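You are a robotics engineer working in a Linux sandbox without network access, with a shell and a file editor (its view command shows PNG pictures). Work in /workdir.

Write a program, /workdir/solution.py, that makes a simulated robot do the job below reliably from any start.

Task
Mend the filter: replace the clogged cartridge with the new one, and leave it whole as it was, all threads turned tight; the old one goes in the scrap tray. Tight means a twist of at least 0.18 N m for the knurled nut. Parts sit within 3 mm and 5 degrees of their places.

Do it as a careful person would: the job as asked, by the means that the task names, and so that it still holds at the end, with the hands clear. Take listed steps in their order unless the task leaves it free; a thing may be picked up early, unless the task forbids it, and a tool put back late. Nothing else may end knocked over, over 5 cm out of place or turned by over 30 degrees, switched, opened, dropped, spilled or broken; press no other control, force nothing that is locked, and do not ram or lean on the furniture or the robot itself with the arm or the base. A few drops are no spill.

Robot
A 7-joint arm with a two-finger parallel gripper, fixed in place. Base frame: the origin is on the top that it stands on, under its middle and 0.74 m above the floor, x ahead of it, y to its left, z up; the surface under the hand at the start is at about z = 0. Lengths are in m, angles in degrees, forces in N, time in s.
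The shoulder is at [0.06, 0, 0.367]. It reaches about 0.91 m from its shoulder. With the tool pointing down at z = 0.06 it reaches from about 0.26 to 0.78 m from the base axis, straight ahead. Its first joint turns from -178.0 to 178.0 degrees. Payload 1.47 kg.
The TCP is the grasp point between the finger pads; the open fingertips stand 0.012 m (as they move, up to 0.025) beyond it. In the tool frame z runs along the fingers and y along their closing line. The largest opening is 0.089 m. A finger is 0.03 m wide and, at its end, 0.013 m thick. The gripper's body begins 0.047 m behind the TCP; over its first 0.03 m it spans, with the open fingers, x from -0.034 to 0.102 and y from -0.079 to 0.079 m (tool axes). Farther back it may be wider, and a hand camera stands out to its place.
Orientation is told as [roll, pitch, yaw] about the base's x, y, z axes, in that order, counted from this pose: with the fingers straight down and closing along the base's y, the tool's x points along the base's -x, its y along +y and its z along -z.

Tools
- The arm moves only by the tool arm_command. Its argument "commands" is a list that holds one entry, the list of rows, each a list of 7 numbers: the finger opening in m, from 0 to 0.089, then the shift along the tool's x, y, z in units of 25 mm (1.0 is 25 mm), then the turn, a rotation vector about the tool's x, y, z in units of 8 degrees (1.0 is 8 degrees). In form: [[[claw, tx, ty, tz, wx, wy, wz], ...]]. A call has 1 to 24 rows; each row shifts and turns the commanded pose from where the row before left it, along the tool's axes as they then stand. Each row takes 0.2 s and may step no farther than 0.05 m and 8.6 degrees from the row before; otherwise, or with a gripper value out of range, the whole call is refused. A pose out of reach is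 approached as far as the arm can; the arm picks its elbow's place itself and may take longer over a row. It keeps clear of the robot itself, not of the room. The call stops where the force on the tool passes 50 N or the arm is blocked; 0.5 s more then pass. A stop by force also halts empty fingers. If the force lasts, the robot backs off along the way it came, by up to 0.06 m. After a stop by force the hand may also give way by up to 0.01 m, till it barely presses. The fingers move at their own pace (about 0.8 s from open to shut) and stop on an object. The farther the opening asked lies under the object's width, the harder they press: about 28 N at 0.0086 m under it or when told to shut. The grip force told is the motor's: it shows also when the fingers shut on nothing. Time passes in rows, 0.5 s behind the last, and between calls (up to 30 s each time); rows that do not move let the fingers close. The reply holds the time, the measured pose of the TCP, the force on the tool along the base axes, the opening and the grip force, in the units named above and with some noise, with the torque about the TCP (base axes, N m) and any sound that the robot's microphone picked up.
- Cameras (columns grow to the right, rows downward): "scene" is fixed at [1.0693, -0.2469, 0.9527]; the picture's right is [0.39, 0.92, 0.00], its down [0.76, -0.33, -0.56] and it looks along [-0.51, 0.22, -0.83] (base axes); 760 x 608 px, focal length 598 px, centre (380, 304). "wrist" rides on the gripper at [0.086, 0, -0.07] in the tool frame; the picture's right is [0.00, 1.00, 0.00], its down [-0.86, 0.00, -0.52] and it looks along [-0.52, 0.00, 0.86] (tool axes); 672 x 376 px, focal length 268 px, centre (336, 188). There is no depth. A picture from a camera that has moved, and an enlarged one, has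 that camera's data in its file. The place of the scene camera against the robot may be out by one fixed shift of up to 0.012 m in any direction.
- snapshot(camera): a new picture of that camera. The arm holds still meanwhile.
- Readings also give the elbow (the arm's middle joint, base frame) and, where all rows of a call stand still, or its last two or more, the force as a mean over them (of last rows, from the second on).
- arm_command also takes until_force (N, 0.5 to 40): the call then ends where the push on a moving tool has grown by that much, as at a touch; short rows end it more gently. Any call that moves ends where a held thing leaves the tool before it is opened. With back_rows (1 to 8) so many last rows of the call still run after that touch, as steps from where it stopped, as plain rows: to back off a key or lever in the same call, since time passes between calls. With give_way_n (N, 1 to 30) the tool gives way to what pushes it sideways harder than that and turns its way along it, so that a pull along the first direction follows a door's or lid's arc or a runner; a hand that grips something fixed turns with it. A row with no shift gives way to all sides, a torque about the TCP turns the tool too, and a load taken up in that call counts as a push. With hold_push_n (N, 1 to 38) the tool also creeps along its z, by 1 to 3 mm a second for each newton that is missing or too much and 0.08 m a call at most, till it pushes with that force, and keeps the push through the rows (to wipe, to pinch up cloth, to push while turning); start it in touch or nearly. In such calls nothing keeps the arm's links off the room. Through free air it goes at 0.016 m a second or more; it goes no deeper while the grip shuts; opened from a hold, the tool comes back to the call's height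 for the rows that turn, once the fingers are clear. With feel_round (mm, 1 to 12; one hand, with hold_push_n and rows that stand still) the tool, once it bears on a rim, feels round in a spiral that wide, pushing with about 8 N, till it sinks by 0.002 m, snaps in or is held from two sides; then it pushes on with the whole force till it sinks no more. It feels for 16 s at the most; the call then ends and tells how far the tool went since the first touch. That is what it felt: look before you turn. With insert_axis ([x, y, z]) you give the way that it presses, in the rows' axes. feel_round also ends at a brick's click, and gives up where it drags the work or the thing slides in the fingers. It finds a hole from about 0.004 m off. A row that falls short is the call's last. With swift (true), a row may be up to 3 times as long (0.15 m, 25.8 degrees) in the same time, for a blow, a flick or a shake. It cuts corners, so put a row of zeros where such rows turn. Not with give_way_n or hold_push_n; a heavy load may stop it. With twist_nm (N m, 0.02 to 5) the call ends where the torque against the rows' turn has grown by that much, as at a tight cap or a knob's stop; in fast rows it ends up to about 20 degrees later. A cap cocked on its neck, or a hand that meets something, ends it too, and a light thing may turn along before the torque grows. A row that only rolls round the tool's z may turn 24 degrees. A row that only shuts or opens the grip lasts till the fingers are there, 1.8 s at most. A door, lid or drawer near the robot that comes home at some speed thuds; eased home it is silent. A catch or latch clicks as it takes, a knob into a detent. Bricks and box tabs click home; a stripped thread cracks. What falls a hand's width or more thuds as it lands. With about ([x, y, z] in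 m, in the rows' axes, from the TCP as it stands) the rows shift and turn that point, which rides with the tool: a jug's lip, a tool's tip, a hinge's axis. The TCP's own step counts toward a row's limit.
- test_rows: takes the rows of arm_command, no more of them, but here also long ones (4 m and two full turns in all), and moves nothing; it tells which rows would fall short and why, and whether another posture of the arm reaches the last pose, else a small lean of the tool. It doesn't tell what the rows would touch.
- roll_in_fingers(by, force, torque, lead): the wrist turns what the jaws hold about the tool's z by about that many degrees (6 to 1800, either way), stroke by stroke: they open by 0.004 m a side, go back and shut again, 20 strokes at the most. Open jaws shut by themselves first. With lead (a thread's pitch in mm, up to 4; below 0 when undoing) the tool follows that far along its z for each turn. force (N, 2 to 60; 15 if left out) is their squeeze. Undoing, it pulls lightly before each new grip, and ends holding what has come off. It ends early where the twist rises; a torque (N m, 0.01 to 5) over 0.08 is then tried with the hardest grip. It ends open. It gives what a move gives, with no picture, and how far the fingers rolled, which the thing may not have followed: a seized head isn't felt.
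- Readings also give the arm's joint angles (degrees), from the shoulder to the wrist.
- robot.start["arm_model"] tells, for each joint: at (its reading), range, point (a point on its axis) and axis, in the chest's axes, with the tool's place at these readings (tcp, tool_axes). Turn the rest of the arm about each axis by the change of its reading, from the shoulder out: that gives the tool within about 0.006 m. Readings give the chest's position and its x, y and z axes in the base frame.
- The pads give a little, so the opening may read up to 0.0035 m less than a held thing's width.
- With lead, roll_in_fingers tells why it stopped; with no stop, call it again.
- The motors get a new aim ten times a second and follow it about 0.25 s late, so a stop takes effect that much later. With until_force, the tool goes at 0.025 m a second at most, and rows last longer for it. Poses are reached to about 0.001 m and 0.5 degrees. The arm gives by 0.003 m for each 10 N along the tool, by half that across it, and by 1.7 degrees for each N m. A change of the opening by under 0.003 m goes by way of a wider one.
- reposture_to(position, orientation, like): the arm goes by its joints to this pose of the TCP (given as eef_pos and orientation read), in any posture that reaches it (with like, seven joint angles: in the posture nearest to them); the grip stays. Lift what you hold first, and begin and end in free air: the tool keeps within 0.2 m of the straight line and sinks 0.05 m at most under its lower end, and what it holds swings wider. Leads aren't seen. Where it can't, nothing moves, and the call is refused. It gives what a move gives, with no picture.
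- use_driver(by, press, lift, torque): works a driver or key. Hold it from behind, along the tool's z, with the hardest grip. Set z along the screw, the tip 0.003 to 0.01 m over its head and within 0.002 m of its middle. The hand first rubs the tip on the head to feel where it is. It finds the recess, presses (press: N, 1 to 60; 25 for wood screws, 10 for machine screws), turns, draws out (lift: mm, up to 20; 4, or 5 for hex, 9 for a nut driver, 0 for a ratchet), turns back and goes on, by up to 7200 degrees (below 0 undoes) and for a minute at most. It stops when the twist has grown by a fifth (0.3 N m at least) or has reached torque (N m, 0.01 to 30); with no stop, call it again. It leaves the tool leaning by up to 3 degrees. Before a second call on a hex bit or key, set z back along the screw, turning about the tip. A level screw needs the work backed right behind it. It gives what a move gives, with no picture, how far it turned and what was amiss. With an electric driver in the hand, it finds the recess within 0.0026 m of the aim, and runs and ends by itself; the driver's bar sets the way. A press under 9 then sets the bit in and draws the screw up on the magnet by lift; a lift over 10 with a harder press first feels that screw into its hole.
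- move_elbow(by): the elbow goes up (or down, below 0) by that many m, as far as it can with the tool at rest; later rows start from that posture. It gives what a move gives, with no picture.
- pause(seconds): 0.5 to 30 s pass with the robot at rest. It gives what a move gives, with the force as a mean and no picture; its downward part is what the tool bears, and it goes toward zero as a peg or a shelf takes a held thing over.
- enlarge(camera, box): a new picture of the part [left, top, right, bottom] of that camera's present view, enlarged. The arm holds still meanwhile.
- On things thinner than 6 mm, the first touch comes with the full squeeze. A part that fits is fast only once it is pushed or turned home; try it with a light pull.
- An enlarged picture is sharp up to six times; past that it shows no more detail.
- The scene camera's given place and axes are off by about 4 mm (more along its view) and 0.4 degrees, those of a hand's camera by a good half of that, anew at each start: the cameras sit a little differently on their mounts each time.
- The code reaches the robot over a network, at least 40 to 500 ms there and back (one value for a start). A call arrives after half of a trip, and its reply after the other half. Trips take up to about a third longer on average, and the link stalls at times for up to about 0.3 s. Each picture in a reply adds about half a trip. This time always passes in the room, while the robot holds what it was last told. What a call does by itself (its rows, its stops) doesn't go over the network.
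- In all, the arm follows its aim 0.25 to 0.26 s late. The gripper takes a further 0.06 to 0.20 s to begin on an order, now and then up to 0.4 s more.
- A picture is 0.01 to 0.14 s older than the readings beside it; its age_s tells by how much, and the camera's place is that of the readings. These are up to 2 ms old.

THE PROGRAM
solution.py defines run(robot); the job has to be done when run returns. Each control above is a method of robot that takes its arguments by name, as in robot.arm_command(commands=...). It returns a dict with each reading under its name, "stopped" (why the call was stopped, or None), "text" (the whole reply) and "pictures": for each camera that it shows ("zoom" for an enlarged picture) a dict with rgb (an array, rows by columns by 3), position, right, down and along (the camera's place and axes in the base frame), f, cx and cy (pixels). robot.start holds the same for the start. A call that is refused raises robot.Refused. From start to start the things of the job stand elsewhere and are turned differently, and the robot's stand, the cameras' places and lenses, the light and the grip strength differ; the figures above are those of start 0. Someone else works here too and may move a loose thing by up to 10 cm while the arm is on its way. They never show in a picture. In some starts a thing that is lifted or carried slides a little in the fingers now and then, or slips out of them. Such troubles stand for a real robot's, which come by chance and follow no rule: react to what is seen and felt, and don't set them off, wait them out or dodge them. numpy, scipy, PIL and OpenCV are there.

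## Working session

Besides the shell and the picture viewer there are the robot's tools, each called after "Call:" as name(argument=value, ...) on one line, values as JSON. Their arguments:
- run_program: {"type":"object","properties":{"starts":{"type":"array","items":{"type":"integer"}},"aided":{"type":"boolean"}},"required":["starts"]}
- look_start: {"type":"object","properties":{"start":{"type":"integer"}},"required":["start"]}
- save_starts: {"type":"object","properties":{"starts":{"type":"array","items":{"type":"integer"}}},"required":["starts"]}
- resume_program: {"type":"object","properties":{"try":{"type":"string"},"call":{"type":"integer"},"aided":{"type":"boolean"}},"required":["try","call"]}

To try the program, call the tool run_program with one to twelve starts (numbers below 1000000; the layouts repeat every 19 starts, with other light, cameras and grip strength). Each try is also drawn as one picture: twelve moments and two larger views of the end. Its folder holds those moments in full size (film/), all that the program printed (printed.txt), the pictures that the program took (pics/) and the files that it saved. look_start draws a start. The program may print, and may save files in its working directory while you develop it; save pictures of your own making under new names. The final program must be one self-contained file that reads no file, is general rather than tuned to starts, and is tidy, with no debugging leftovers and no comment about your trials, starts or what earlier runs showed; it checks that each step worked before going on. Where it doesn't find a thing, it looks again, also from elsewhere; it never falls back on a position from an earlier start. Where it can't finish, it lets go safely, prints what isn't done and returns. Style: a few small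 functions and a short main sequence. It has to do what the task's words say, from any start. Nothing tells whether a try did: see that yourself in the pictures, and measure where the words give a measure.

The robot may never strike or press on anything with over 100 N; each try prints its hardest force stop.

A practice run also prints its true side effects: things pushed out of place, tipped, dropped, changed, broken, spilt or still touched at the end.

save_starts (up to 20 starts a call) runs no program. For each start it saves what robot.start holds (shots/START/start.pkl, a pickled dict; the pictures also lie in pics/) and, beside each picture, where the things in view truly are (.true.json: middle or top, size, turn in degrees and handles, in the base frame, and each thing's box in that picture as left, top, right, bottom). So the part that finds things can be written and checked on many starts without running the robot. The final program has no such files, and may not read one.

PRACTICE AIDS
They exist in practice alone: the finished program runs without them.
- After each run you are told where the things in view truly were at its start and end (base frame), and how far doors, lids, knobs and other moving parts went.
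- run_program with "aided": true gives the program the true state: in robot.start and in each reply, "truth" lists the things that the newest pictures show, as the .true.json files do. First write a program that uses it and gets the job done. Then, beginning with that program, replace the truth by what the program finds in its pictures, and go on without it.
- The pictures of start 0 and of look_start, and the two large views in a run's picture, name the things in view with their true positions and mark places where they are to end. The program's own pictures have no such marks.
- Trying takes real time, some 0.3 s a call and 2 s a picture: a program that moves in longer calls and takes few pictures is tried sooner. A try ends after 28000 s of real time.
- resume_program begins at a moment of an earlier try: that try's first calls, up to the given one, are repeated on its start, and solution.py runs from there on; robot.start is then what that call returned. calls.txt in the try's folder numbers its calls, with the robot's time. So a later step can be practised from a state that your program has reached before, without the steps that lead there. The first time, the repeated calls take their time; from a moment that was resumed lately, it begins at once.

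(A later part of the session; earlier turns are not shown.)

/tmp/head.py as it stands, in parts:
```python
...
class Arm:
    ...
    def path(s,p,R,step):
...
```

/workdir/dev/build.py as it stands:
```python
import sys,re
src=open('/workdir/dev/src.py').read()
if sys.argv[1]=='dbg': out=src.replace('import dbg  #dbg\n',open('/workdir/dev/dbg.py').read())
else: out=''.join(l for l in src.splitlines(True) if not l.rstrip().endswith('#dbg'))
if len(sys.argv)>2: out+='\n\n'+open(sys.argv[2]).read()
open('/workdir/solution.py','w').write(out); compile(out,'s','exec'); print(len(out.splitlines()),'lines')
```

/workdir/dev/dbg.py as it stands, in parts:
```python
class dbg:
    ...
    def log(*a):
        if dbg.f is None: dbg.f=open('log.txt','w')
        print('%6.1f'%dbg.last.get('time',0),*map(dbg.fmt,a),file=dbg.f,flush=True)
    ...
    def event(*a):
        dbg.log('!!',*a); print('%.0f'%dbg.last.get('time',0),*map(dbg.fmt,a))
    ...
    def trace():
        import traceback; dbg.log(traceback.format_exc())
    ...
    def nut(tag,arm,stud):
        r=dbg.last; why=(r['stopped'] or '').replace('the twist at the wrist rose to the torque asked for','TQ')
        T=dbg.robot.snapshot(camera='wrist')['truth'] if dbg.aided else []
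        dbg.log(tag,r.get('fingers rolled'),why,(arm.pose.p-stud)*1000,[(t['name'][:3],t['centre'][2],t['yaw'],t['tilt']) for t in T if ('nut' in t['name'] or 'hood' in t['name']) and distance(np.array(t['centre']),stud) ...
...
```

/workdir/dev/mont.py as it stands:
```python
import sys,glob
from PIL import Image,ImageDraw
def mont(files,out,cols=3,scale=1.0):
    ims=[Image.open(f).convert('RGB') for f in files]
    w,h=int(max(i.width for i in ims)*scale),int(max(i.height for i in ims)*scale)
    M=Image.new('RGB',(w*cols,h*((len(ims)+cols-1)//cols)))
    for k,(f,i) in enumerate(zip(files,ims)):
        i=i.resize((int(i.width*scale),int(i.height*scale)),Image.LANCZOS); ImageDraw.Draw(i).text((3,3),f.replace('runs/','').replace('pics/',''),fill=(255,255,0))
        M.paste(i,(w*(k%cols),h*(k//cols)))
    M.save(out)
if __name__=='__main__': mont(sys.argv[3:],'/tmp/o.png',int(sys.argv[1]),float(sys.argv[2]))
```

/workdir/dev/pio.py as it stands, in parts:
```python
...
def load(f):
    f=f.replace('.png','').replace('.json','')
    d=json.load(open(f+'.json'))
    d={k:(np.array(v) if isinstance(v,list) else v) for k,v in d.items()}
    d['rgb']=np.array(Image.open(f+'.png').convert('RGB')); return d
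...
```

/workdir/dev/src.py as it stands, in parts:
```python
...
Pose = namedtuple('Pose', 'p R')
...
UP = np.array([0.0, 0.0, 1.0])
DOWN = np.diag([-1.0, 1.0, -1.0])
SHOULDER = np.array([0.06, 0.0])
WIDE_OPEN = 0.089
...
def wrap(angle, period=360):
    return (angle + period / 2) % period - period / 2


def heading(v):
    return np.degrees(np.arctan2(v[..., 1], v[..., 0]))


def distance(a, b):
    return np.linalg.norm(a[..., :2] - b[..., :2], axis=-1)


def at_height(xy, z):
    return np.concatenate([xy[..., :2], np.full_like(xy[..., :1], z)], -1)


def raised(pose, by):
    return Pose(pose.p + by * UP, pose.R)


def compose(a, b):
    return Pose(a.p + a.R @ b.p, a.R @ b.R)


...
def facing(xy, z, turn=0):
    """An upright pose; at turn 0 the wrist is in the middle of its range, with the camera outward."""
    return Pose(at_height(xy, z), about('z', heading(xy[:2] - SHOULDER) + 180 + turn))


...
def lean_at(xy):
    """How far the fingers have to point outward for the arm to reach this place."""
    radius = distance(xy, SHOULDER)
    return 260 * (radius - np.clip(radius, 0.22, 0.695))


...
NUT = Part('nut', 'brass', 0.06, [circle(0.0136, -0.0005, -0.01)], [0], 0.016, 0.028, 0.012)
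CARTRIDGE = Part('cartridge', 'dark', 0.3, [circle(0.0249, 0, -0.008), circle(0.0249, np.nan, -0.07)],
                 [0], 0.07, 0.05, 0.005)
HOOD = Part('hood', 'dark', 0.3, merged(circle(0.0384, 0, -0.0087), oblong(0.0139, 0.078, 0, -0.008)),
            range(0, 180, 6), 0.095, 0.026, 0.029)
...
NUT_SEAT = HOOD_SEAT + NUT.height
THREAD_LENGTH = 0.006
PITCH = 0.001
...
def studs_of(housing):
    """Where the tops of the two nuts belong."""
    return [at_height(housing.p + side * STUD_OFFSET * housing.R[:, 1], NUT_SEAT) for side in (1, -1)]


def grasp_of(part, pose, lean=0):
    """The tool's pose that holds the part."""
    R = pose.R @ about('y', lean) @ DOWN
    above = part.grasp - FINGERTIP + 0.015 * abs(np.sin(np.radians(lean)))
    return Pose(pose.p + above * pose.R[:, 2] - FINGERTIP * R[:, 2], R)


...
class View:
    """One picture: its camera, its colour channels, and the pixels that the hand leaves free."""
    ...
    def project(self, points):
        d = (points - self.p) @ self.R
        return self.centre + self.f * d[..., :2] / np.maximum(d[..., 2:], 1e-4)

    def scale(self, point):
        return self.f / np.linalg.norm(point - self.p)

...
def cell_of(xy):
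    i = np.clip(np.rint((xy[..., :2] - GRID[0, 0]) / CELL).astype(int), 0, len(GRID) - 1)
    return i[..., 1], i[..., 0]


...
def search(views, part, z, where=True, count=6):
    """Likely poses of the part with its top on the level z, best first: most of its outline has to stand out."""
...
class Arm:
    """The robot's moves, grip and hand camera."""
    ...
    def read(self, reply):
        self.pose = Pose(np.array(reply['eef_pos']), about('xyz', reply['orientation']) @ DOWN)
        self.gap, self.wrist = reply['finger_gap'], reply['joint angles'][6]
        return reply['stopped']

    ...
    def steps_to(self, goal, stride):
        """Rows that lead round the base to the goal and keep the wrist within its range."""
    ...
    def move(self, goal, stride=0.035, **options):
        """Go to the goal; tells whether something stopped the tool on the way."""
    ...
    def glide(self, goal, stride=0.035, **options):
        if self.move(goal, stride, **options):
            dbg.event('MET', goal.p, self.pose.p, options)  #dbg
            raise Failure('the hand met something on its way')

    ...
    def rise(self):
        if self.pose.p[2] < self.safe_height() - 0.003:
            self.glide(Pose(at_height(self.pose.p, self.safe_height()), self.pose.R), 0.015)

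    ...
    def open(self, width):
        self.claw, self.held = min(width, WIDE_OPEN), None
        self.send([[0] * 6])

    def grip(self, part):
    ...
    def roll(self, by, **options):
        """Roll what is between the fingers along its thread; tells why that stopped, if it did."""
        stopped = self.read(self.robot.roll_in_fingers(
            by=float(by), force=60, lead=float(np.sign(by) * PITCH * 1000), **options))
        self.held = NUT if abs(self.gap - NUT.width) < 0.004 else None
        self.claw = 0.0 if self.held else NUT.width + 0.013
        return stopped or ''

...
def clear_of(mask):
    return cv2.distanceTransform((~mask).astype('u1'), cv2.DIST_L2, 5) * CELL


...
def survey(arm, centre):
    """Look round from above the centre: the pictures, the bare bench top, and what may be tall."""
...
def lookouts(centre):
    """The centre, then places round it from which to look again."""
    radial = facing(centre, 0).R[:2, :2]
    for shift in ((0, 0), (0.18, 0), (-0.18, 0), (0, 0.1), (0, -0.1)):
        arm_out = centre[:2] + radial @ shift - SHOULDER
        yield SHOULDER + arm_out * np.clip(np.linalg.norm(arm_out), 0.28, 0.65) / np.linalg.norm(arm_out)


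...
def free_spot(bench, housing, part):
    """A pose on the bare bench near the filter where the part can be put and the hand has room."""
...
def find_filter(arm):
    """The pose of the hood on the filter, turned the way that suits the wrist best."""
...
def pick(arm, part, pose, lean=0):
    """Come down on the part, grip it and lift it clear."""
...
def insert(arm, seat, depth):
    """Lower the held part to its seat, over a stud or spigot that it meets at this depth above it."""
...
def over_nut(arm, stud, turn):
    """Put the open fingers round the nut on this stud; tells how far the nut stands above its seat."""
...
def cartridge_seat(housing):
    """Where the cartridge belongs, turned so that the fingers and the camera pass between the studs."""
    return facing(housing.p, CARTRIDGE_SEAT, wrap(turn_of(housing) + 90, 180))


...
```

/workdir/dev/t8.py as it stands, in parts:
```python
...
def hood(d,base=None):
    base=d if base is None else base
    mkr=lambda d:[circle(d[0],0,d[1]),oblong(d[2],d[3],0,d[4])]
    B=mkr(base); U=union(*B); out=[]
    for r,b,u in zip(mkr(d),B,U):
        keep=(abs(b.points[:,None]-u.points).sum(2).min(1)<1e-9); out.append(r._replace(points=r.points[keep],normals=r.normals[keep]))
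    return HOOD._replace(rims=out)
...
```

Call:
run_program(starts=[0,1,5,6,7,8,10,11,12,13,14,15], aided=true)

```text
start 0: the program ran to its end; ended at 637 s after 140 calls; force stops 0; side effects: none; picture: runs/020_start0/film.png
truly, at the start (base frame, m): new cartridge middle [0.699, -0.058, 0.035], turned -28.0 degrees; filter hood middle [0.55, 0.02, 0.09], turned 0.0 degrees; knurled nut middle [0.486, 0.02, 0.133], turned 0.0 degrees; knurled nut middle [0.614, 0.02, 0.133], turned 0.0 degrees; clogged cartridge middle [0.55, 0.02, 0.065], turned 0.0 degrees; scrap tray top [0.847, -0.001, 0.004], turned 14.0 degrees; leaflet middle [0.237, 0.383, 0.133], turned 13.0 degrees
truly, at the end (base frame, m): new cartridge middle [0.699, -0.058, 0.035], turned -28.0 degrees; filter hood middle [0.55, 0.02, 0.09], turned 0.0 degrees; knurled nut middle [0.488, 0.201, 0.008], turned -71.0 degrees; knurled nut middle [0.697, 0.119, 0.008], turned 156.0 degrees; clogged cartridge middle [0.55, 0.02, 0.065], turned 0.0 degrees; scrap tray top [0.847, -0.001, 0.004], turned 14.0 degrees
620 SLIPPED nut [0.4885 0.2107 0.1996]
Stopped: the nut slipped out of the fingers. Not done: take the nuts off; take the hood off; scrap the old cartridge; put the new cartridge in; put the hood on; screw the nuts on tight.

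start 1: the program ran to its end; ended at 1495 s after 522 calls; force stops 0; side effects: none; picture: runs/020_start1/film.png
truly, at the start (base frame, m): new cartridge middle [0.321, 0.238, 0.035], turned 0.0 degrees; filter hood middle [0.41, 0.368, 0.09], turned 45.0 degrees; knurled nut middle [0.365, 0.323, 0.133], turned 45.0 degrees; knurled nut middle [0.455, 0.413, 0.133], turned 45.0 degrees; clogged cartridge middle [0.41, 0.368, 0.065], turned 45.0 degrees; scrap tray top [0.51, 0.541, 0.004], turned 55.0 degrees
truly, at the end (base frame, m): new cartridge middle [0.411, 0.368, 0.065], turned 2.0 degrees; filter hood middle [0.411, 0.368, 0.09], turned 45.0 degrees; knurled nut middle [0.365, 0.323, 0.133], turned -59.0 degrees; knurled nut middle [0.455, 0.413, 0.133], turned -117.0 degrees; clogged cartridge middle [0.505, 0.536, 0.039], turned 50.0 degrees; scrap tray top [0.51, 0.541, 0.004], turned 55.0 degrees; scrap tray middle [0.51, 0.541, 0.018], turned 55.0 degrees
733 INSERT hood 0.0089
The filter is mended.

start 5: the program ran to its end; ended at 1928 s after 666 calls; force stops 0; side effects: none; picture: runs/020_start5/film.png
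truly, at the start (base frame, m): new cartridge middle [0.46, 0.339, 0.035], turned 171.0 degrees; filter hood middle [0.332, 0.375, 0.09], turned -135.0 degrees; knurled nut middle [0.378, 0.42, 0.133], turned -135.0 degrees; knurled nut middle [0.287, 0.33, 0.133], turned -135.0 degrees; clogged cartridge middle [0.332, 0.375, 0.065], turned -135.0 degrees; scrap tray top [0.301, 0.167, 0.004], turned -139.0 degrees; scrap tray middle [0.301, 0.167, 0.018], turned -139.0 degrees
truly, at the end (base frame, m): new cartridge middle [0.333, 0.376, 0.065], turned -145.0 degrees; filter hood middle [0.332, 0.374, 0.09], turned -136.0 degrees; knurled nut middle [0.287, 0.33, 0.133], turned 170.0 degrees; knurled nut middle [0.378, 0.42, 0.133], turned 158.0 degrees; clogged cartridge middle [0.299, 0.161, 0.039], turned -146.0 degrees; scrap tray top [0.302, 0.167, 0.004], turned -139.0 degrees; scrap tray middle [0.302, 0.167, 0.018], turned -139.0 degrees
936 BADGRIP nut 0
937 FETCH nut the fingers did not get the nut
The filter is mended.

start 6: the program ran to its end; ended at 1087 s after 321 calls; force stops 0; side effects: none; picture: runs/020_start6/film.png
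truly, at the start (base frame, m): new cartridge middle [0.554, 0.417, 0.035], turned -154.0 degrees; filter hood middle [0.403, 0.375, 0.09], turned -135.0 degrees; knurled nut middle [0.448, 0.42, 0.133], turned -135.0 degrees; knurled nut middle [0.358, 0.33, 0.133], turned -135.0 degrees; clogged cartridge middle [0.403, 0.375, 0.065], turned -135.0 degrees; scrap tray top [0.283, 0.165, 0.004], turned -114.0 degrees; scrap tray middle [0.283, 0.165, 0.018], turned -114.0 degrees
truly, at the end (base frame, m): new cartridge middle [0.404, 0.375, 0.065], turned -119.0 degrees; filter hood middle [0.408, 0.139, 0.06], turned 162.0 degrees; knurled nut middle [0.462, 0.534, 0.008], turned 130.0 degrees; knurled nut middle [0.183, 0.263, 0.008], turned 46.0 degrees; clogged cartridge middle [0.282, 0.163, 0.039], turned -144.0 degrees; scrap tray top [0.283, 0.165, 0.004], turned -114.0 degrees; scrap tray middle [0.283, 0.165, 0.018], turned -114.0 degrees
Stopped: the hood is not to be found or gripped. Not done: put the hood on; screw the nuts on tight.

start 7: the program ran to its end; ended at 583 s after 156 calls; force stops 0; side effects: none; picture: runs/020_start7/film.png
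truly, at the start (base frame, m): new cartridge middle [0.087, -0.379, 0.035], turned -81.0 degrees; filter hood middle [0.262, -0.516, 0.09], turned -45.0 degrees; knurled nut middle [0.216, -0.471, 0.133], turned -45.0 degrees; knurled nut middle [0.307, -0.561, 0.133], turned -45.0 degrees; clogged cartridge middle [0.262, -0.516, 0.065], turned -45.0 degrees; scrap tray top [0.469, -0.641, 0.004], turned -25.0 degrees
truly, at the end (base frame, m): new cartridge middle [0.087, -0.379, 0.035], turned -81.0 degrees; filter hood middle [0.262, -0.516, 0.09], turned -45.0 degrees; knurled nut middle [0.487, -0.501, 0.008], turned 158.0 degrees; knurled nut middle [0.247, -0.652, 0.008], turned -42.0 degrees; clogged cartridge middle [0.263, -0.517, 0.065], turned -45.0 degrees; scrap tray top [0.469, -0.641, 0.004], turned -25.0 degrees; leaflet middle [0.356, -0.204, 0.133], turned -44.0 degrees; scrap tray middle [0.469, -0.641, 0.018], turned -25.0 degrees
570 SLIPPED hood [0.2619 -0.5141 0.2929]
Stopped: the hood slipped out of the fingers. Not done: take the hood off; scrap the old cartridge; put the new cartridge in; put the hood on; screw the nuts on tight.

start 8: the program ran to its end; ended at 1632 s after 525 calls; force stops 0; side effects: none; picture: runs/020_start8/film.png
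truly, at the start (base frame, m): new cartridge middle [0.253, 0.281, 0.035], turned 178.0 degrees; filter hood middle [0.375, 0.403, 0.09], turned 45.0 degrees; knurled nut middle [0.329, 0.358, 0.133], turned 45.0 degrees; knurled nut middle [0.42, 0.448, 0.133], turned 45.0 degrees; clogged cartridge middle [0.375, 0.403, 0.065], turned 45.0 degrees; scrap tray top [0.509, 0.576, 0.004], turned 45.0 degrees
truly, at the end (base frame, m): new cartridge middle [0.376, 0.403, 0.065], turned 167.0 degrees; filter hood middle [0.375, 0.404, 0.09], turned 45.0 degrees; knurled nut middle [0.329, 0.358, 0.133], turned -77.0 degrees; knurled nut middle [0.42, 0.448, 0.133], turned -126.0 degrees; clogged cartridge middle [0.502, 0.567, 0.039], turned 53.0 degrees; scrap tray top [0.509, 0.576, 0.004], turned 45.0 degrees; scrap tray middle [0.509, 0.576, 0.018], turned 45.0 degrees
The filter is mended.

start 10: the program ran to its end; ended at 265 s after 75 calls; force stops 0; side effects: none; picture: runs/020_start10/film.png
truly, at the start (base frame, m): new cartridge middle [0.264, 0.114, 0.035], turned -106.0 degrees; filter hood middle [0.339, 0.297, 0.09], turned 45.0 degrees; knurled nut middle [0.294, 0.252, 0.133], turned 45.0 degrees; knurled nut middle [0.385, 0.342, 0.133], turned 45.0 degrees; clogged cartridge middle [0.339, 0.297, 0.065], turned 45.0 degrees; scrap tray top [0.443, 0.557, 0.004], turned 55.0 degrees; leaflet middle [-0.105, 0.415, 0.133], turned 40.0 degrees
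truly, at the end (base frame, m): new cartridge middle [0.264, 0.114, 0.035], turned -106.0 degrees; filter hood middle [0.339, 0.297, 0.09], turned 45.0 degrees; knurled nut middle [0.294, 0.252, 0.133], turned 45.0 degrees; knurled nut middle [0.385, 0.339, 0.149], turned 145.0 degrees; clogged cartridge middle [0.339, 0.297, 0.065], turned 45.0 degrees; scrap tray top [0.443, 0.557, 0.004], turned 55.0 degrees; scrap tray middle [0.443, 0.557, 0.018], turned 55.0 degrees
249 SLIPPED nut [0.3848 0.3425 0.1981]
Stopped: the nut slipped out of the fingers. Not done: take the nuts off; take the hood off; scrap the old cartridge; put the new cartridge in; put the hood on; screw the nuts on tight.

start 11: the program ran to its end; ended at 872 s after 279 calls; force stops 0; side effects: none; picture: runs/020_start11/film.png
truly, at the start (base frame, m): new cartridge middle [0.231, 0.296, 0.035], turned -49.0 degrees; filter hood middle [0.375, 0.403, 0.09], turned 45.0 degrees; knurled nut middle [0.329, 0.358, 0.133], turned 45.0 degrees; knurled nut middle [0.42, 0.448, 0.133], turned 45.0 degrees; clogged cartridge middle [0.375, 0.403, 0.065], turned 45.0 degrees; scrap tray top [0.53, 0.601, 0.004], turned 18.0 degrees; leaflet middle [0.036, 0.474, 0.133], turned 31.0 degrees
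truly, at the end (base frame, m): new cartridge middle [0.375, 0.403, 0.065], turned -84.0 degrees; filter hood middle [0.383, 0.57, 0.06], turned 10.0 degrees; knurled nut middle [0.301, 0.219, 0.008], turned -164.0 degrees; knurled nut middle [0.535, 0.462, 0.008], turned 78.0 degrees; clogged cartridge middle [0.522, 0.593, 0.039], turned 52.0 degrees; scrap tray top [0.53, 0.601, 0.004], turned 18.0 degrees; scrap tray middle [0.53, 0.601, 0.018], turned 18.0 degrees; leaflet middle [0.036, 0.474, 0.133], turned 31.0 degrees
Stopped: the hood is not to be found or gripped. Not done: put the hood on; screw the nuts on tight.

start 12: the program ran to its end; ended at 1565 s after 569 calls; force stops 0; side effects: none; picture: runs/020_start12/film.png
truly, at the start (base frame, m): new cartridge middle [0.161, 0.362, 0.035], turned -51.0 degrees; filter hood middle [0.339, 0.297, 0.09], turned 45.0 degrees; knurled nut middle [0.294, 0.252, 0.133], turned 45.0 degrees; knurled nut middle [0.385, 0.342, 0.133], turned 45.0 degrees; clogged cartridge middle [0.339, 0.297, 0.065], turned 45.0 degrees; scrap tray top [0.531, 0.407, 0.004], turned 41.0 degrees
truly, at the end (base frame, m): new cartridge middle [0.339, 0.297, 0.065], turned 0.0 degrees; filter hood middle [0.34, 0.297, 0.09], turned 45.0 degrees; knurled nut middle [0.294, 0.252, 0.133], turned 167.0 degrees; knurled nut middle [0.385, 0.342, 0.133], turned -87.0 degrees; clogged cartridge middle [0.535, 0.41, 0.039], turned 40.0 degrees; scrap tray top [0.532, 0.408, 0.004], turned 41.0 degrees; scrap tray middle [0.532, 0.408, 0.018], turned 41.0 degrees
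The filter is mended.

start 13: the program ran to its end; ended at 1761 s after 559 calls; force stops 0; side effects: none; picture: runs/020_start13/film.png
truly, at the start (base frame, m): new cartridge middle [0.718, 0.272, 0.035], turned -111.0 degrees; filter hood middle [0.55, 0.18, 0.09], turned -180.0 degrees; knurled nut middle [0.614, 0.18, 0.133], turned -180.0 degrees; knurled nut middle [0.486, 0.18, 0.133], turned -180.0 degrees; clogged cartridge middle [0.55, 0.18, 0.065], turned -180.0 degrees; scrap tray top [0.322, 0.081, 0.004], turned -154.0 degrees; scrap tray middle [0.322, 0.081, 0.018], turned -154.0 degrees
truly, at the end (base frame, m): new cartridge middle [0.551, 0.181, 0.065], turned -134.0 degrees; filter hood middle [0.551, 0.18, 0.09], turned -180.0 degrees; knurled nut middle [0.614, 0.18, 0.133], turned -107.0 degrees; knurled nut middle [0.486, 0.18, 0.133], turned 83.0 degrees; clogged cartridge middle [0.32, 0.079, 0.039], turned -163.0 degrees; scrap tray top [0.322, 0.081, 0.004], turned -154.0 degrees; scrap tray middle [0.322, 0.081, 0.018], turned -154.0 degrees
The filter is mended.

start 14: the program ran to its end; ended at 1732 s after 557 calls; force stops 0; side effects: none; picture: runs/020_start14/film.png
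truly, at the start (base frame, m): new cartridge middle [0.128, -0.196, 0.035], turned 133.0 degrees; filter hood middle [0.297, -0.269, 0.09], turned -45.0 degrees; knurled nut middle [0.252, -0.223, 0.133], turned -45.0 degrees; knurled nut middle [0.342, -0.314, 0.133], turned -45.0 degrees; clogged cartridge middle [0.297, -0.269, 0.065], turned -45.0 degrees; scrap tray top [0.423, -0.436, 0.004], turned -29.0 degrees; scrap tray middle [0.423, -0.436, 0.018], turned -29.0 degrees
truly, at the end (base frame, m): new cartridge middle [0.297, -0.269, 0.065], turned 157.0 degrees; filter hood middle [0.297, -0.269, 0.09], turned -45.0 degrees; knurled nut middle [0.252, -0.223, 0.133], turned -179.0 degrees; knurled nut middle [0.342, -0.314, 0.133], turned 127.0 degrees; clogged cartridge middle [0.426, -0.441, 0.039], turned -62.0 degrees; scrap tray top [0.424, -0.436, 0.004], turned -29.0 degrees; scrap tray middle [0.424, -0.436, 0.018], turned -29.0 degrees
The filter is mended.

start 15: the program ran to its end; ended at 1523 s after 532 calls; force stops 0; side effects: none; picture: runs/020_start15/film.png
truly, at the start (base frame, m): new cartridge middle [0.396, -0.567, 0.035], turned -10.0 degrees; filter hood middle [0.375, -0.403, 0.09], turned 135.0 degrees; knurled nut middle [0.42, -0.448, 0.133], turned 135.0 degrees; knurled nut middle [0.33, -0.358, 0.133], turned 135.0 degrees; clogged cartridge middle [0.375, -0.403, 0.065], turned 135.0 degrees; scrap tray top [0.125, -0.324, 0.004], turned 145.0 degrees; scrap tray middle [0.125, -0.324, 0.018], turned 145.0 degrees
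truly, at the end (base frame, m): new cartridge middle [0.375, -0.404, 0.065], turned 34.0 degrees; filter hood middle [0.376, -0.404, 0.09], turned 135.0 degrees; knurled nut middle [0.42, -0.448, 0.133], turned 149.0 degrees; knurled nut middle [0.33, -0.358, 0.133], turned -10.0 degrees; clogged cartridge middle [0.122, -0.325, 0.039], turned 101.0 degrees; scrap tray top [0.125, -0.324, 0.004], turned 145.0 degrees; leaflet middle [0.312, -0.811, 0.133], turned 134.0 degrees; scrap tray middle [0.125, -0.324, 0.018], turned 145.0 degrees
The filter is mended.
```

```bash
cd /workdir; for s in 0 7 10; do echo == $s; grep -B5 SLIPPED runs/020_start$s/log.txt | cut -c1-200; grep STATE runs/020_start$s/log.txt; done; cat > dev/tq.py <<'E'
import sys,re,glob
for d in sys.argv[1:]:
    L=open(d+'/log.txt').read().splitlines(); out={}; st=[]; und=[]
    for l in L:
        m=re.match(r'\s*[\d.]+ (start|down|alt\d|undo) (\S+) (.*?) ?\[([^\]]*)\] \[(.*)\]$',l)
        if not m: continue
        y=re.findall(r"'knu', [\d.]+, (-?[\d.]+)",m[5]); y=float(y[0]) if y else float('nan')
        if m[1]=='start': st.append(y)
        if m[1]=='undo': und.append(m[2]+('*' if 'come off' in m[3] else '!' if m[3] else ''))
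        if m[1].startswith('alt'):
            k=int(m[1][3]); out.setdefault(k,[]).append('%d%s'%((st[k]-y+180)%360-180 if y==y else 999,'T' if m[3]=='TQ' else '!' if m[3] else ''))
    print(d[5:],'undo',' '.join(und)); 
    for k in out: print('   ',k,' '.join(out[k]))
E
python3 dev/tq.py runs/020_start*; for s in 6 11; do echo == $s; grep -A12 "placed cartridge" runs/020_start$s/log.txt | cut -c1-150; grep "spot hood" runs/020_start$s/log.txt; done;  grep -B12 -A8 "INSERT" runs/020_start1/log.txt | cut -c1-150
```

```text
== 0
 584.9 height nut [-0.0198 -0.0167 5.151] 1
 606.5 undo -270 it has come off its thread and is still held [0.6408 -0.1683 22.7] [('fil', 0.09, 0.0, 0), ('knu', 0.144, 97.0, 0)]
 609.6 spot nut [0.489 0.21] turn 0 room 0.042 bare 0.0726
 619.5 SOUND ['heard: thud']
 619.5 stop: stopped in row 5: the held thing left the tool; the commanded pose is now the measured one [0.4885, 0.2107, 0.1996] [-0.9, 0.0, 0.7]
 619.5 !! SLIPPED nut [0.4885 0.2107 0.1996]
 634.0 STATE new cartridge [0.699, -0.058, 0.035] -28 0
 634.0 STATE filter hood [0.55, 0.02, 0.09] 0 0
 634.0 STATE knurled nut [0.488, 0.201, 0.008] -71 0
 634.0 STATE knurled nut [0.697, 0.119, 0.008] 156 0
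 634.0 STATE clogged cartridge [0.55, 0.02, 0.065] 0 0
== 7
 509.4 spot nut [0.246 -0.654] turn -20 room 0.0366 bare 0.0366
 517.7 landing nut 1
 530.0 set down nut 0.0007
 534.9 put nut tcp [0.2471 -0.6541 0.2019] true [('knu', [0.487, -0.501, 0.008], 158.0, 0), ('knu', [0.247, -0.652, 0.008], -42.0, 0)]
 570.5 stop: stopped in row 9: the held thing left the tool; the commanded pose is now the measured one [0.2619, -0.5141, 0.2929] [0.1, 0.4, 0.0]
 570.5 !! SLIPPED hood [0.2619 -0.5141 0.2929]
 581.0 STATE new cartridge [0.087, -0.379, 0.035] -81 0
 581.0 STATE filter hood [0.262, -0.516, 0.09] -45 0
 581.0 STATE knurled nut [0.487, -0.501, 0.008] 158 0
 581.0 STATE knurled nut [0.247, -0.652, 0.008] -42 0
 581.0 STATE clogged cartridge [0.263, -0.517, 0.065] -45 0
== 10
 213.8 undo -990  [0.1311 0.5242 18.8] [('fil', 0.09, 45.0, 0), ('knu', 0.139, -130.0, 0)]
 225.6   fit011 nut [0.066 0.0659 5.74] share 0.9861
 225.6 height nut [0.066 0.0659 5.74] 0.9861
 245.3 undo -270 it has come off its thread and is still held [0.0311 0.2242 23.6] [('fil', 0.09, 45.0, 0), ('knu', 0.144, 140.0, 0)]
 247.8 spot nut [0.489 0.381] turn 0 room 0.0408 bare 0.0779
 249.4 !! SLIPPED nut [0.3848 0.3425 0.1981]
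 262.4 STATE new cartridge [0.264, 0.114, 0.035] -106 0
 262.4 STATE filter hood [0.339, 0.297, 0.09] 45 0
 262.4 STATE knurled nut [0.294, 0.252, 0.133] 45 0
 262.4 STATE knurled nut [0.385, 0.339, 0.149] 145 28
 262.4 STATE clogged cartridge [0.339, 0.297, 0.065] 45 0
020_start0 undo -980 -980 -641 -260* -990 -990 -270*
020_start1 undo -980 -980 -260* -990 -990 -270*
    0 -17 28 31T 31T 31T
    1 -15 23T 27T 28T 29T
020_start10 undo -990 -990 -270*
020_start11 undo -980 -980 -440* -990 -990 -270*
020_start12 undo -990 -990 -270* -940 -940 -506*
    0 -9 35 45T 45 45T 46T
    1 -77 -32 12T 12T 18T 21T
020_start13 undo -940 -940 -580* -930 -930 -646 -388 -360 -360 -360 -210*
    0 78T 78T 78T
    1 -51T -47T -39T
020_start14 undo -990 -990 -270* -950 -950 -632*
    0 -14 31 34T 36T 36T 36T
    1 -15 15 17T 26T 28 29T
020_start15 undo -990 -990 -270* -980 -980 -440*
    0 -17 28 30T 32T 32T 32T
    1 -18 15 23T 30 30T 31T
020_start5 undo -940 -940 -400* -760 -760 -760*
    0 -155 -110 -65 -21 25 29T 30T 30T
    1 -157 -111 -67 -21 21T 26T 30T 30T
020_start6 undo -980 -980 -260* -990 -990 -398 -360 -360 -360 -360 -270*
020_start7 undo -980 -980 -260* -970 -970 -430*
020_start8 undo -980 -980 -531 -261* -990 -990 -270*
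    0 -13 27 29T 31T 33T
    1 -19 19 28T 29T 30T
== 6
 981.8 placed cartridge tcp [0.4035 0.3748 0.1453] true [('new', [0.404, 0.375, 0.065], -119.0, 0), ('clo', [0.282, 0.163, 0.039], -144.0, 0)]
1070.3 Traceback (most recent call last):
  File "solution.py", line 920, in run
    put_in(arm, housing, HOOD, housing, STUD_TIP + 0.008 - HOOD_SEAT, hood)
    ~~~~~~^^^^^^^^^^^^^^^^^^^^^^^^^^^^^^^^^^^^^^^^^^^^^^^^^^^^^^^^^^^^^^^^^
  File "solution.py", line 853, in put_in
    fetch(arm, housing, part, last)
    ~~~~~^^^^^^^^^^^^^^^^^^^^^^^^^^
  File "solution.py", line 681, in fetch
    raise Failure(f'the {part.name} is not to be found or gripped')
<run_path>.Failure: the hood is not to be found or gripped

1084.3 STATE new cartridge [0.404, 0.375, 0.065] -119 0
 834.8 spot hood [0.408 0.138] turn 50 room 0.0324 bare 0.0582
== 11
 763.8 placed cartridge tcp [0.3755 0.4022 0.1451] true [('new', [0.375, 0.403, 0.065], -84.0, 0), ('clo', [0.522, 0.593, 0.039], 52.0, 0)]
 854.7 Traceback (most recent call last):
  File "solution.py", line 920, in run
    put_in(arm, housing, HOOD, housing, STUD_TIP + 0.008 - HOOD_SEAT, hood)
    ~~~~~~^^^^^^^^^^^^^^^^^^^^^^^^^^^^^^^^^^^^^^^^^^^^^^^^^^^^^^^^^^^^^^^^^
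  File "solution.py", line 853, in put_in
    fetch(arm, housing, part, last)
    ~~~~~^^^^^^^^^^^^^^^^^^^^^^^^^^
  File "solution.py", line 681, in fetch
    raise Failure(f'the {part.name} is not to be found or gripped')
<run_path>.Failure: the hood is not to be found or gripped

 869.0 STATE new cartridge [0.375, 0.403, 0.065] -84 0
 605.3 spot hood [0.381 0.57] turn 40 room 0.0342 bare 0.0684
 685.2   search hood [0.231 0.489] 0 0.5804
 695.1   fit022 hood [-4.17 1.244 -0] share 0.9789
 712.4 picked hood tcp [0.2254 0.4906 0.2941] true [('fil', [0.226, 0.491, 0.229], -89.0, 0)]
 718.0   fit023 hood [0.0197 -0.1623 -0.669] share 0.6268
 718.0 hold hood [-0.1268 -0.1017 29.67] [0.1243 -0.9007 -0.1906] 0.6268
 718.0    in hand hood tcp [0.4111 0.3677 0.2945] true [('fil', [0.411, 0.367, 0.229], 45.0, 0)]
 724.0   fit024 hood [0.0681 -0.3418 0.3514] share 0.5775
 724.0 hold hood [-0.4125 -0.2911 29.31] [0.1468 -0.942 -0.1876] 0.5775
 724.0    in hand hood tcp [0.4091 0.368 0.1907] true [('fil', [0.409, 0.369, 0.126], 45.0, 1)]
 731.2 touch hood 9.184 [0.2576 1.071]
 732.9 push hood 8.884 [0.3576 1.171]
 732.9    seated? hood tcp [0.4103 0.3692 0.1632] true [('fil', [0.41, 0.37, 0.099], 45.0, 1)]
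 732.9 !! INSERT hood 0.0089
 736.8   fit025 hood [-0.1706 0.1096 -0.4126] share 0.5986
 736.8 hold hood [-0.2215 -0.3356 29.73] [0.0811 -0.9374 -0.0873] 0.5986
 736.8    in hand hood tcp [0.4098 0.3686 0.1912] true [('fil', [0.409, 0.369, 0.126], 45.0, 1)]
 745.6 touch hood -0.1281 [0.6651 -0.6455]
 745.6    seated? hood tcp [0.4108 0.3673 0.1546] true [('fil', [0.41, 0.368, 0.09], 45.0, 0)]
 749.2   fit026 hood [0.6862 -0.2872 -0.2423] share 0.7394
 749.2 height hood [0.6862 -0.2872 -0.2423] 0.7394
 749.2 placed hood tcp [0.4104 0.368 0.1942] true [('fil', [0.411, 0.368, 0.09], 45.0, 0)]
```

```bash
cd /workdir && grep "undo\|height\|stop" runs/020_start13/log.txt | sed -n 7,24p | cut -c1-170;  grep "undo\|height" runs/020_start6/log.txt | sed -n 9,24p | cut -c1-170; grep -A14 " start " runs/020_start13/log.txt | grep "start\|down\|height\|alt" | cut -c1-150; ls runs/020_start6/pics | tail -30 | tr '\n' ' '; cat dev/pio.py; tail -5 runs/020_start6/calls.txt | cut -c1-200
```

```text
 310.1 height nut [-0.0937 -0.1025 0.3002] 1
 388.7 undo -930  [0.1418 0.6381 15.3] [('fil', 0.09, -180.0, 0), ('knu', 0.136, 29.0, 0)]
 398.5 height nut [-0.0545 -0.0551 2.892] 0.9861
 475.7 undo -930  [0.1418 1.338 16.7] [('fil', 0.09, -180.0, 0), ('knu', 0.138, -122.0, 0)]
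 485.5 height nut [0.0646 0.0371 5.205] 0.9722
 556.6 undo -646  [-0.7582 -0.2619 19.7] [('fil', 0.09, -180.0, 0), ('knu', 0.139, -90.0, 0)]
 563.4 height nut [-0.0071 -0.026 5.921] 0.9861
 605.0 undo -388  [-1.858 0.7381 19.6] [('fil', 0.09, -180.0, 0), ('knu', 0.139, -91.0, 0)]
 614.8 height nut [-0.0082 -0.0285 6.312] 0.9861
 655.2 undo -360  [1.842 -1.662 20] [('fil', 0.09, -180.0, 0), ('knu', 0.139, -90.0, 0)]
 663.8 height nut [-0.0338 -0.0436 6.293] 0.9861
 700.0 undo -360  [0.7418 -0.2619 20] [('fil', 0.09, -180.0, 0), ('knu', 0.139, -90.0, 0)]
 708.7 height nut [0.0126 0.0106 6.352] 0.9861
 757.2 undo -360  [-0.5582 0.6381 19.6] [('fil', 0.09, -180.0, 0), ('knu', 0.139, 35.0, 0)]
 765.6 height nut [-0.0797 -0.0569 6.572] 0.9861
 783.5 undo -210 it has come off its thread and is still held [-0.9582 1.238 23.6] [('fil', 0.09, -180.0, 0), ('knu', 0.144, -116.0, 0)]
 987.7 height cartridge [0.7031 0.3013 0.3828] 0.9901
1055.8 height hood [0.6711 0.1621 0.1646] 0.7324
 371.8 height nut [-0.0236 -0.0359 2.916] 0.9583
 446.1 undo -990  [-0.6244 0.6452 18.7] [('fil', 0.09, -135.0, 0), ('knu', 0.139, 47.0, 0)]
 458.3 height nut [0.0181 0.0199 5.894] 0.9861
 500.9 undo -398  [0.7756 0.4452 19.8] [('fil', 0.09, -135.0, 0), ('knu', 0.139, -41.0, 0)]
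 511.7 height nut [0.0013 0.0418 6.126] 1
 562.6 undo -360  [-0.2244 -0.1548 20.8] [('fil', 0.09, -135.0, 0), ('knu', 0.139, -41.0, 0)]
 571.9 height nut [-0.0519 -0.1313 6.107] 1
 618.8 undo -360  [1.176 -0.7548 20.9] [('fil', 0.09, -135.0, 0), ('knu', 0.139, -41.0, 0)]
 628.0 height nut [0.0446 0.1269 6.029] 1
 679.0 undo -360  [-0.3244 -0.0548 20.5] [('fil', 0.09, -135.0, 0), ('knu', 0.139, -41.0, 0)]
 688.0 height nut [0.0175 0.0898 6.288] 1
 739.5 undo -360  [-0.5244 0.1452 21.2] [('fil', 0.09, -135.0, 0), ('knu', 0.139, -41.0, 0)]
 748.6 height nut [0.0096 0.0591 6.358] 1
 768.5 undo -270 it has come off its thread and is still held [-0.6244 -1.355 23.8] [('fil', 0.09, -135.0, 0), ('knu', 0.145, -131.0, 0)]
 981.8 height cartridge [0.6744 -0.4943 -0.1795] 0.9406
1113.3 start None  [-2.158 -0.6568 57] [('fil', 0.09, -180.0, 0), ('knu', 0.139, -29.0, 0)]
1119.2 height nut [0.0698 -0.0018 6.677] 1
1195.6 down 1050  [0.1425 0.3432 16.2] [('fil', 0.09, -180.0, 0), ('knu', 0.136, 0.0, 0)]
1203.7 height nut [0.1338 0.0172 3.594] 0.9861
1277.0 down 1050  [-0.3575 0.0432 13.1] [('fil', 0.09, -180.0, 0), ('knu', 0.133, 30.0, 0)]
1284.9 height nut [0.0486 0.016 0.9263] 0.9722
1311.2 down 121 TQ [0.5425 0.0432 11.6] [('fil', 0.09, -180.0, 0), ('knu', 0.133, -107.0, 0)]
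1318.0 height nut [0.1912 -0.0003 0.4823] 0.9583
1391.7 start None  [-2.358 -0.9619 57.2] [('fil', 0.09, -180.0, 0), ('knu', 0.139, 44.0, 0)]
1397.6 height nut [0.1398 0.043 6.102] 0.9861
1473.0 down 1050  [-0.3582 0.4381 16.4] [('fil', 0.09, -180.0, 0), ('knu', 0.136, 77.0, 0)]
1480.8 height nut [0.0808 0.0499 3.212] 0.9861
1569.9 down 1050  [-0.4582 0.8381 13] [('fil', 0.09, -180.0, 0), ('knu', 0.133, 103.0, 0)]
1576.6 height nut [-0.0136 0.0367 0.2491] 0.9861
1592.5 height nut [0.0866 0.0187 0.2205] 0.9722
1611.8 alt0 1 TQ [-0.4575 0.1432 11.1] [('fil', 0.09, -180.0, 0), ('knu', 0.133, -107.0, 0)]
1619.2 height nut [0.0547 0.0573 0.0905] 0.9861
1640.4 alt1 10 TQ [-0.2582 -0.0619 12.2] [('fil', 0.09, -180.0, 0), ('knu', 0.133, 95.0, 0)]
318_wrist.json 318_wrist.png 320_wrist.json 320_wrist.png 323_wrist.json 323_wrist.png 325_wrist.json 325_wrist.png 327_wrist.json 327_wrist.png 330_wrist.json 330_wrist.png 332_wrist.json 332_wrist.png 334_wrist.json 334_wrist.png 337_wrist.json 337_wrist.png 339_wrist.json 339_wrist.png 342_wrist.json 342_wrist.png 345_wrist.json 345_wrist.png 347_wrist.json 347_wrist.png 349_wrist.json 349_wrist.png 350_scene.json 350_scene.png import json,pickle,numpy as np,glob,os
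from PIL import Image
def load(f):
    f=f.replace('.png','').replace('.json','')
    d=json.load(open(f+'.json'))
    d={k:(np.array(v) if isinstance(v,list) else v) for k,v in d.items()}
    d['rgb']=np.array(Image.open(f+'.png').convert('RGB')); return d
def shot(s):
    st=pickle.load(open(f'/workdir/shots/{s}/start.pkl','rb'))
    T={}
    for th in json.load(open(f'/workdir/shots/{s}/pics/000_scene.true.json'))['things']: T.setdefault(th['name'],[]).append(th)
    return st,T
def proj(p,P):
    d=np.array(P)-p['position']; z=d@p['along']
    return np.stack([p['cx']+p['f']*(d@p['right'])/z,p['cy']+p['f']*(d@p['down'])/z],-1)
317 1080.8 s snapshot
318 1084.3 s arm_command
319 1084.6 s snapshot
320 1085.6 s snapshot
321 1086.7 s arm_command
```

```bash
cd /workdir && cat > dev/off.py <<'E'
import sys,types,glob,json,re,numpy as np
sys.path.insert(0,'/workdir/dev')
class _D(types.ModuleType):
    def __getattr__(s,k):
        if k.startswith('__'): raise AttributeError
        return lambda *a,**kw: (print(*a) if k=='log' and _D.v else None)
_D.v=False
sys.modules['dbg']=_D('dbg')
import pio
from src import *
import src
def pics(d,kind='wrist'): return sorted(glob.glob(f'{d}/pics/*_{kind}.png'),key=lambda f:int(f.split('/')[-1].split('_')[0]))
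def surveys(d):
    """triples of survey pictures"""
    fs=[f for f in pics(d) if json.load(open(f[:-3]+'json'))['position'][2]>0.41 and not f.split('/')[-1].startswith('000')]
    return [fs[i:i+3] for i in range(0,len(fs)-2,3)]
E
cat runs/020_start6/pics/320_wrist.json | head -c 600; python3 - <<'E'
import sys; sys.path.insert(0,'/workdir/dev')
from off import *
import mont
S6=surveys('runs/020_start6'); S11=surveys('runs/020_start11')
print(len(S6),S6[-7],len(S11),S11[-7])
mont.mont(S6[-7]+S11[-7],'/tmp/o.png',3,0.8)
E
```

```text
{"position": [0.3502, 0.19, 0.4311], "right": [-0.6156, -0.7881, 0.0027], "down": [-0.674, 0.5282, 0.5163], "along": [-0.4083, 0.3159, -0.8564], "f": 268.1, "cx": 336.0, "cy": 188.0, "age_s": 0.038}13 ['runs/020_start6/pics/301_wrist.png', 'runs/020_start6/pics/303_wrist.png', 'runs/020_start6/pics/305_wrist.png'] 13 ['runs/020_start11/pics/260_wrist.png', 'runs/020_start11/pics/262_wrist.png', 'runs/020_start11/pics/264_wrist.png']
```

View /tmp/o.png

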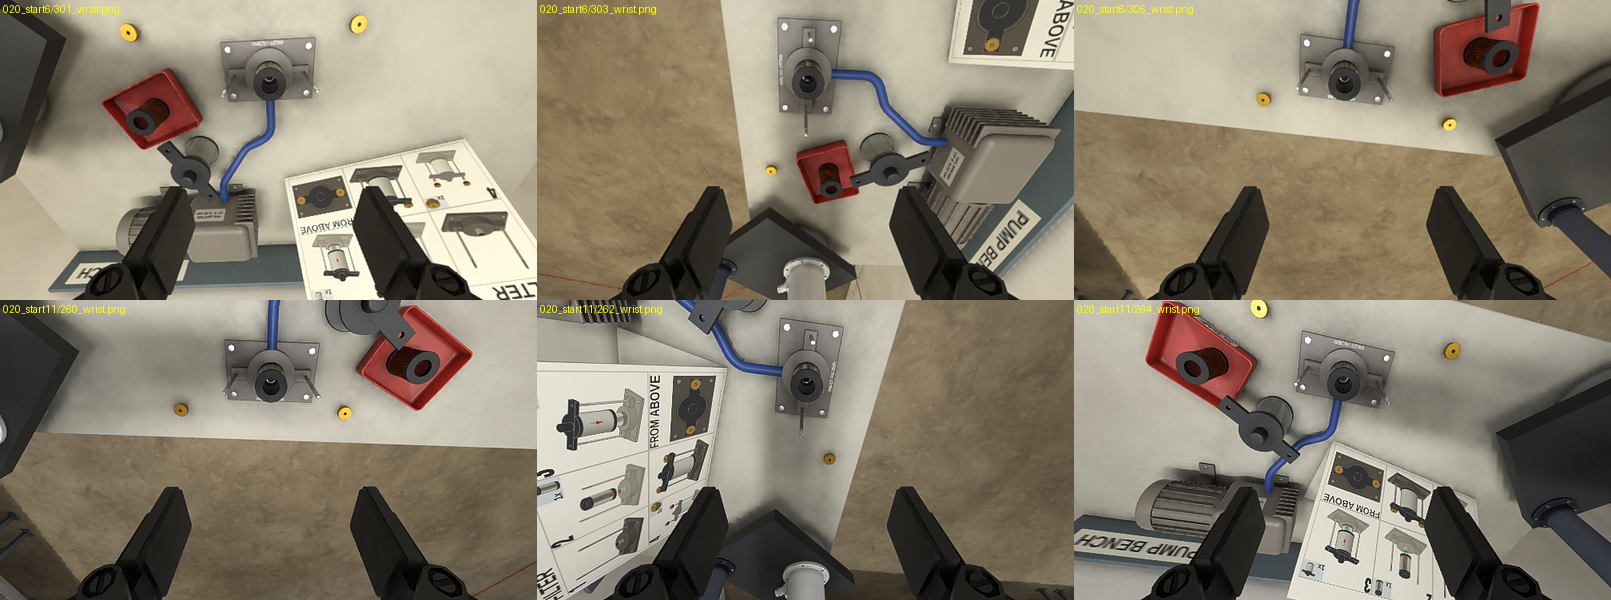

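```bash
cd /workdir && python3 - <<'E'
import sys; sys.path.insert(0,'/workdir/dev')
from off import *
import mont
class A:
    def __init__(s,fs): s.fs=list(fs); s.wrist=0; s.white=None
    def travel(s,g): pass
    def look_past(s): return View(pio.load(s.fs.pop(0)),s.white)
for d,h,p in (('runs/020_start6',(.403,.375),(.408,.139)),('runs/020_start11',(.375,.403),(.383,.57))):
    b=survey(A(surveys(d)[-7]),np.array([*h,0.]))
    print(clear_of(b.bare)[cell_of(np.array(p))], [q.p for q in search(b.views,HOOD,.095)])
L=open('runs/020_start8/log.txt').read().splitlines()
fs=[]
for a,b in zip(L,L[1:]):
    if ' hold ' in b: m=a.split(); fs.append('runs/020_start8/%s_%s.jpg'%(m[1],m[2]))
fs=fs[:6]+sorted(glob.glob('runs/020_start8/fit*cartridge.jpg'))[:1]+sorted(glob.glob('runs/020_start8/fit*hood.jpg'))[:1]
mont.mont(fs,'/tmp/o.png',4,0.6)
E
```

```text
0.04794419 [array([0.411, 0.147, 0.095])]
0.040190697 []
```

View /tmp/o.png

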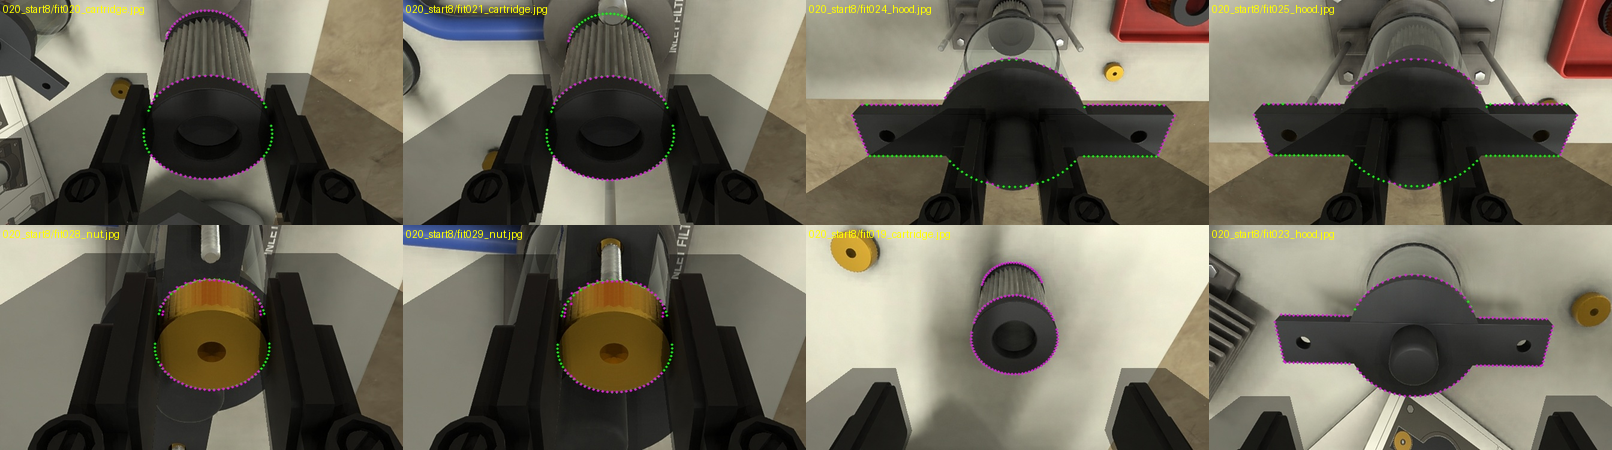

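```bash
cd /workdir && cat > dev/e3.py <<'E'
import pickle
rng=None; DATA=[]
def truth_all(arm):
    T={}
    for cam in ('scene','wrist'):
        for t in dbg.robot.snapshot(camera=cam)['truth']: 
            if 'centre' in t: T[t['name'],tuple(t['centre'])]=t
    return list(T.values())
def where_is(arm,housing,name,avoid=()):
    arm.open(WIDE_OPEN); dbg.seen={}; survey(arm,housing.p)
    T=list(dbg.seen.values())+truth_all(arm)
    T=[t for t in T if name in t['name'] and all(np.linalg.norm(np.array(t['centre'])-a)>.004 for a in avoid)]
    return T[0] if T else None
def record(arm,housing,t):
    c=np.array(t['centre']); rec=dict(t=t,housing=tuple(housing),mount=arm.mount,white=arm.white,wide=[],close=[])
    if not .2<distance(c,SHOULDER)<.8 or c[2]<-.01: return
    cc=next(lookouts(c))
    for turn in (85,0,-85):
        p,R=facing(cc,.36,turn); arm.travel(Pose(p,R@DOWN)); rec['wide'].append((dbg.robot.snapshot(camera='wrist')['pictures']['wrist'],tuple(arm.pose)))
    for turn in (-80,0,80):
        p,R=facing(cc,max(.22,c[2]+.08),turn); arm.travel(Pose(p,R@DOWN))
        arm.camera.p,arm.camera.R=compose(arm.pose,arm.eye); m=arm.camera.project(c); h=(.035 if 'nut' in t['name'] else .07)*arm.camera.scale(c)
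        box=np.clip([m-h,m+h],0,(672,376)).ravel().tolist()
        rec['close'].append((dbg.robot.enlarge(camera='wrist',box=box)['pictures']['zoom'],tuple(arm.pose)))
    DATA.append(rec); pickle.dump(DATA,open('data.pkl','wb'))
def drop(arm,housing,seat,tip):
    part=arm.held; spot=free_spot(survey(arm,housing.p),housing,part)
    g=grasp_of(part,seat); arm.travel(g)
    if tip:
        g=grasp_of(part,facing(spot.p,spot.p[2],0),-50 if part is not NUT else -45); arm.travel(grasp_of(part,spot)); arm.glide(Pose(at_height(g.p,.16 if part is not NUT else .06),grasp_of(part,facing(spot.p,0,0),48).R)); arm.open(WIDE_OPEN); how='tip'
    elif rng.random()<.3:
        arm.open(part.width+.006); how='rise'
    else:
        g=grasp_of(part,spot); rows=arm.steps_to(Pose(at_height(g.p,arm.pose.p[2]),g.R),.035)[:24]; k=int(rng.integers(0,max(1,min(5,len(rows)-2))))
        arm.read(dbg.robot.arm_command(commands=[[[0 if i<k else part.width+.006,*r] for i,r in enumerate(rows)]])); arm.held=None; arm.open(part.width+.02); how='row%d/%d'%(k,len(rows)-2)
    arm.rise(); return how
def series(arm,housing,part,name,seat,avoid,n=4):
    for k in range(n+1):
        how=drop(arm,housing,seat,k==n); t=where_is(arm,housing,name,avoid)
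        if t is None: return dbg.event('DROP',name,how,'unseen')
        c=np.array(t['centre']); d=(c-housing.p)@housing.R
        dbg.log('DROP',name,how,'rel',d[:2],'z',c[2],'tilt',t['tilt'],'yaw',t['yaw']-heading(housing.R[:,1]))
        if t['tilt']>4 or c[2]>part.height/2+.015: record(arm,housing,t)
        if t['tilt']>4: return c
        pose=facing(c,c[2]+t['size'][2]/2-(.024 if part is HOOD else 0),wrap(t['yaw']-heading(c[:2]-SHOULDER)-90,180) if part is HOOD else 0)
        arm.open(part.width+.02); arm.travel(grasp_of(part,pose)); pick(arm,part,pose)
def undo(arm,stud):
    for _ in range(12):
        height = over_nut(arm, stud, -70)
        arm.roll(-360 * (max(THREAD_LENGTH - height, 0) / PITCH + 0.6) if height > 0.004 else -1800); dbg.nut('undo',arm,stud)
        if height>.004 and not arm.held: arm.grip(NUT); dbg.log('own lift')
        if arm.held and not arm.move(raised(arm.pose, 0.02), 0.004, until_force=10): return
def run(robot):
    global rng
    rng=np.random.default_rng(int(robot.start['pictures']['scene']['rgb'].sum()))
    robot=dbg.wrap(robot); arm=Arm(robot)
    housing=find_filter(arm); A,B=studs_of(housing); avoid=[B-.008*UP]
    def attempt(f):
        try: return f()
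        except (Failure,robot.Refused) as e: dbg.trace(); arm.open(WIDE_OPEN); arm.rise()
    undo(arm,A); c=attempt(lambda: series(arm,housing,NUT,'nut',facing(A,NUT_SEAT),avoid))
    if c is None or c[2]>.1: return
    undo(arm,B); c=attempt(lambda: series(arm,housing,NUT,'nut',facing(B,NUT_SEAT),[c]))
    if c is not None and c[2]>.1: return
    def hood():
        arm.open(.046); arm.travel(grasp_of(HOOD,housing)); pick(arm,HOOD,housing); return series(arm,housing,HOOD,'hood',housing,[],3)
    c=attempt(hood)
    if c is None or distance(c,housing.p)<.07: return
    def old():
        s=cartridge_seat(housing); arm.open(.072); arm.travel(grasp_of(CARTRIDGE,s)); pick(arm,CARTRIDGE,s); return series(arm,housing,CARTRIDGE,'clog',s,[],3)
    c=attempt(old)
    def new():
        t=where_is(arm,housing,'new'); p=facing(np.array(t['centre']),.07); arm.open(.075); arm.travel(grasp_of(CARTRIDGE,p,lean_at(p.p))); pick(arm,CARTRIDGE,p,lean_at(p.p)); series(arm,housing,CARTRIDGE,'new',cartridge_seat(housing),[],3)
    attempt(new)
E
python3 dev/build.py dbg dev/e3.py
```

```text
1006 lines
```

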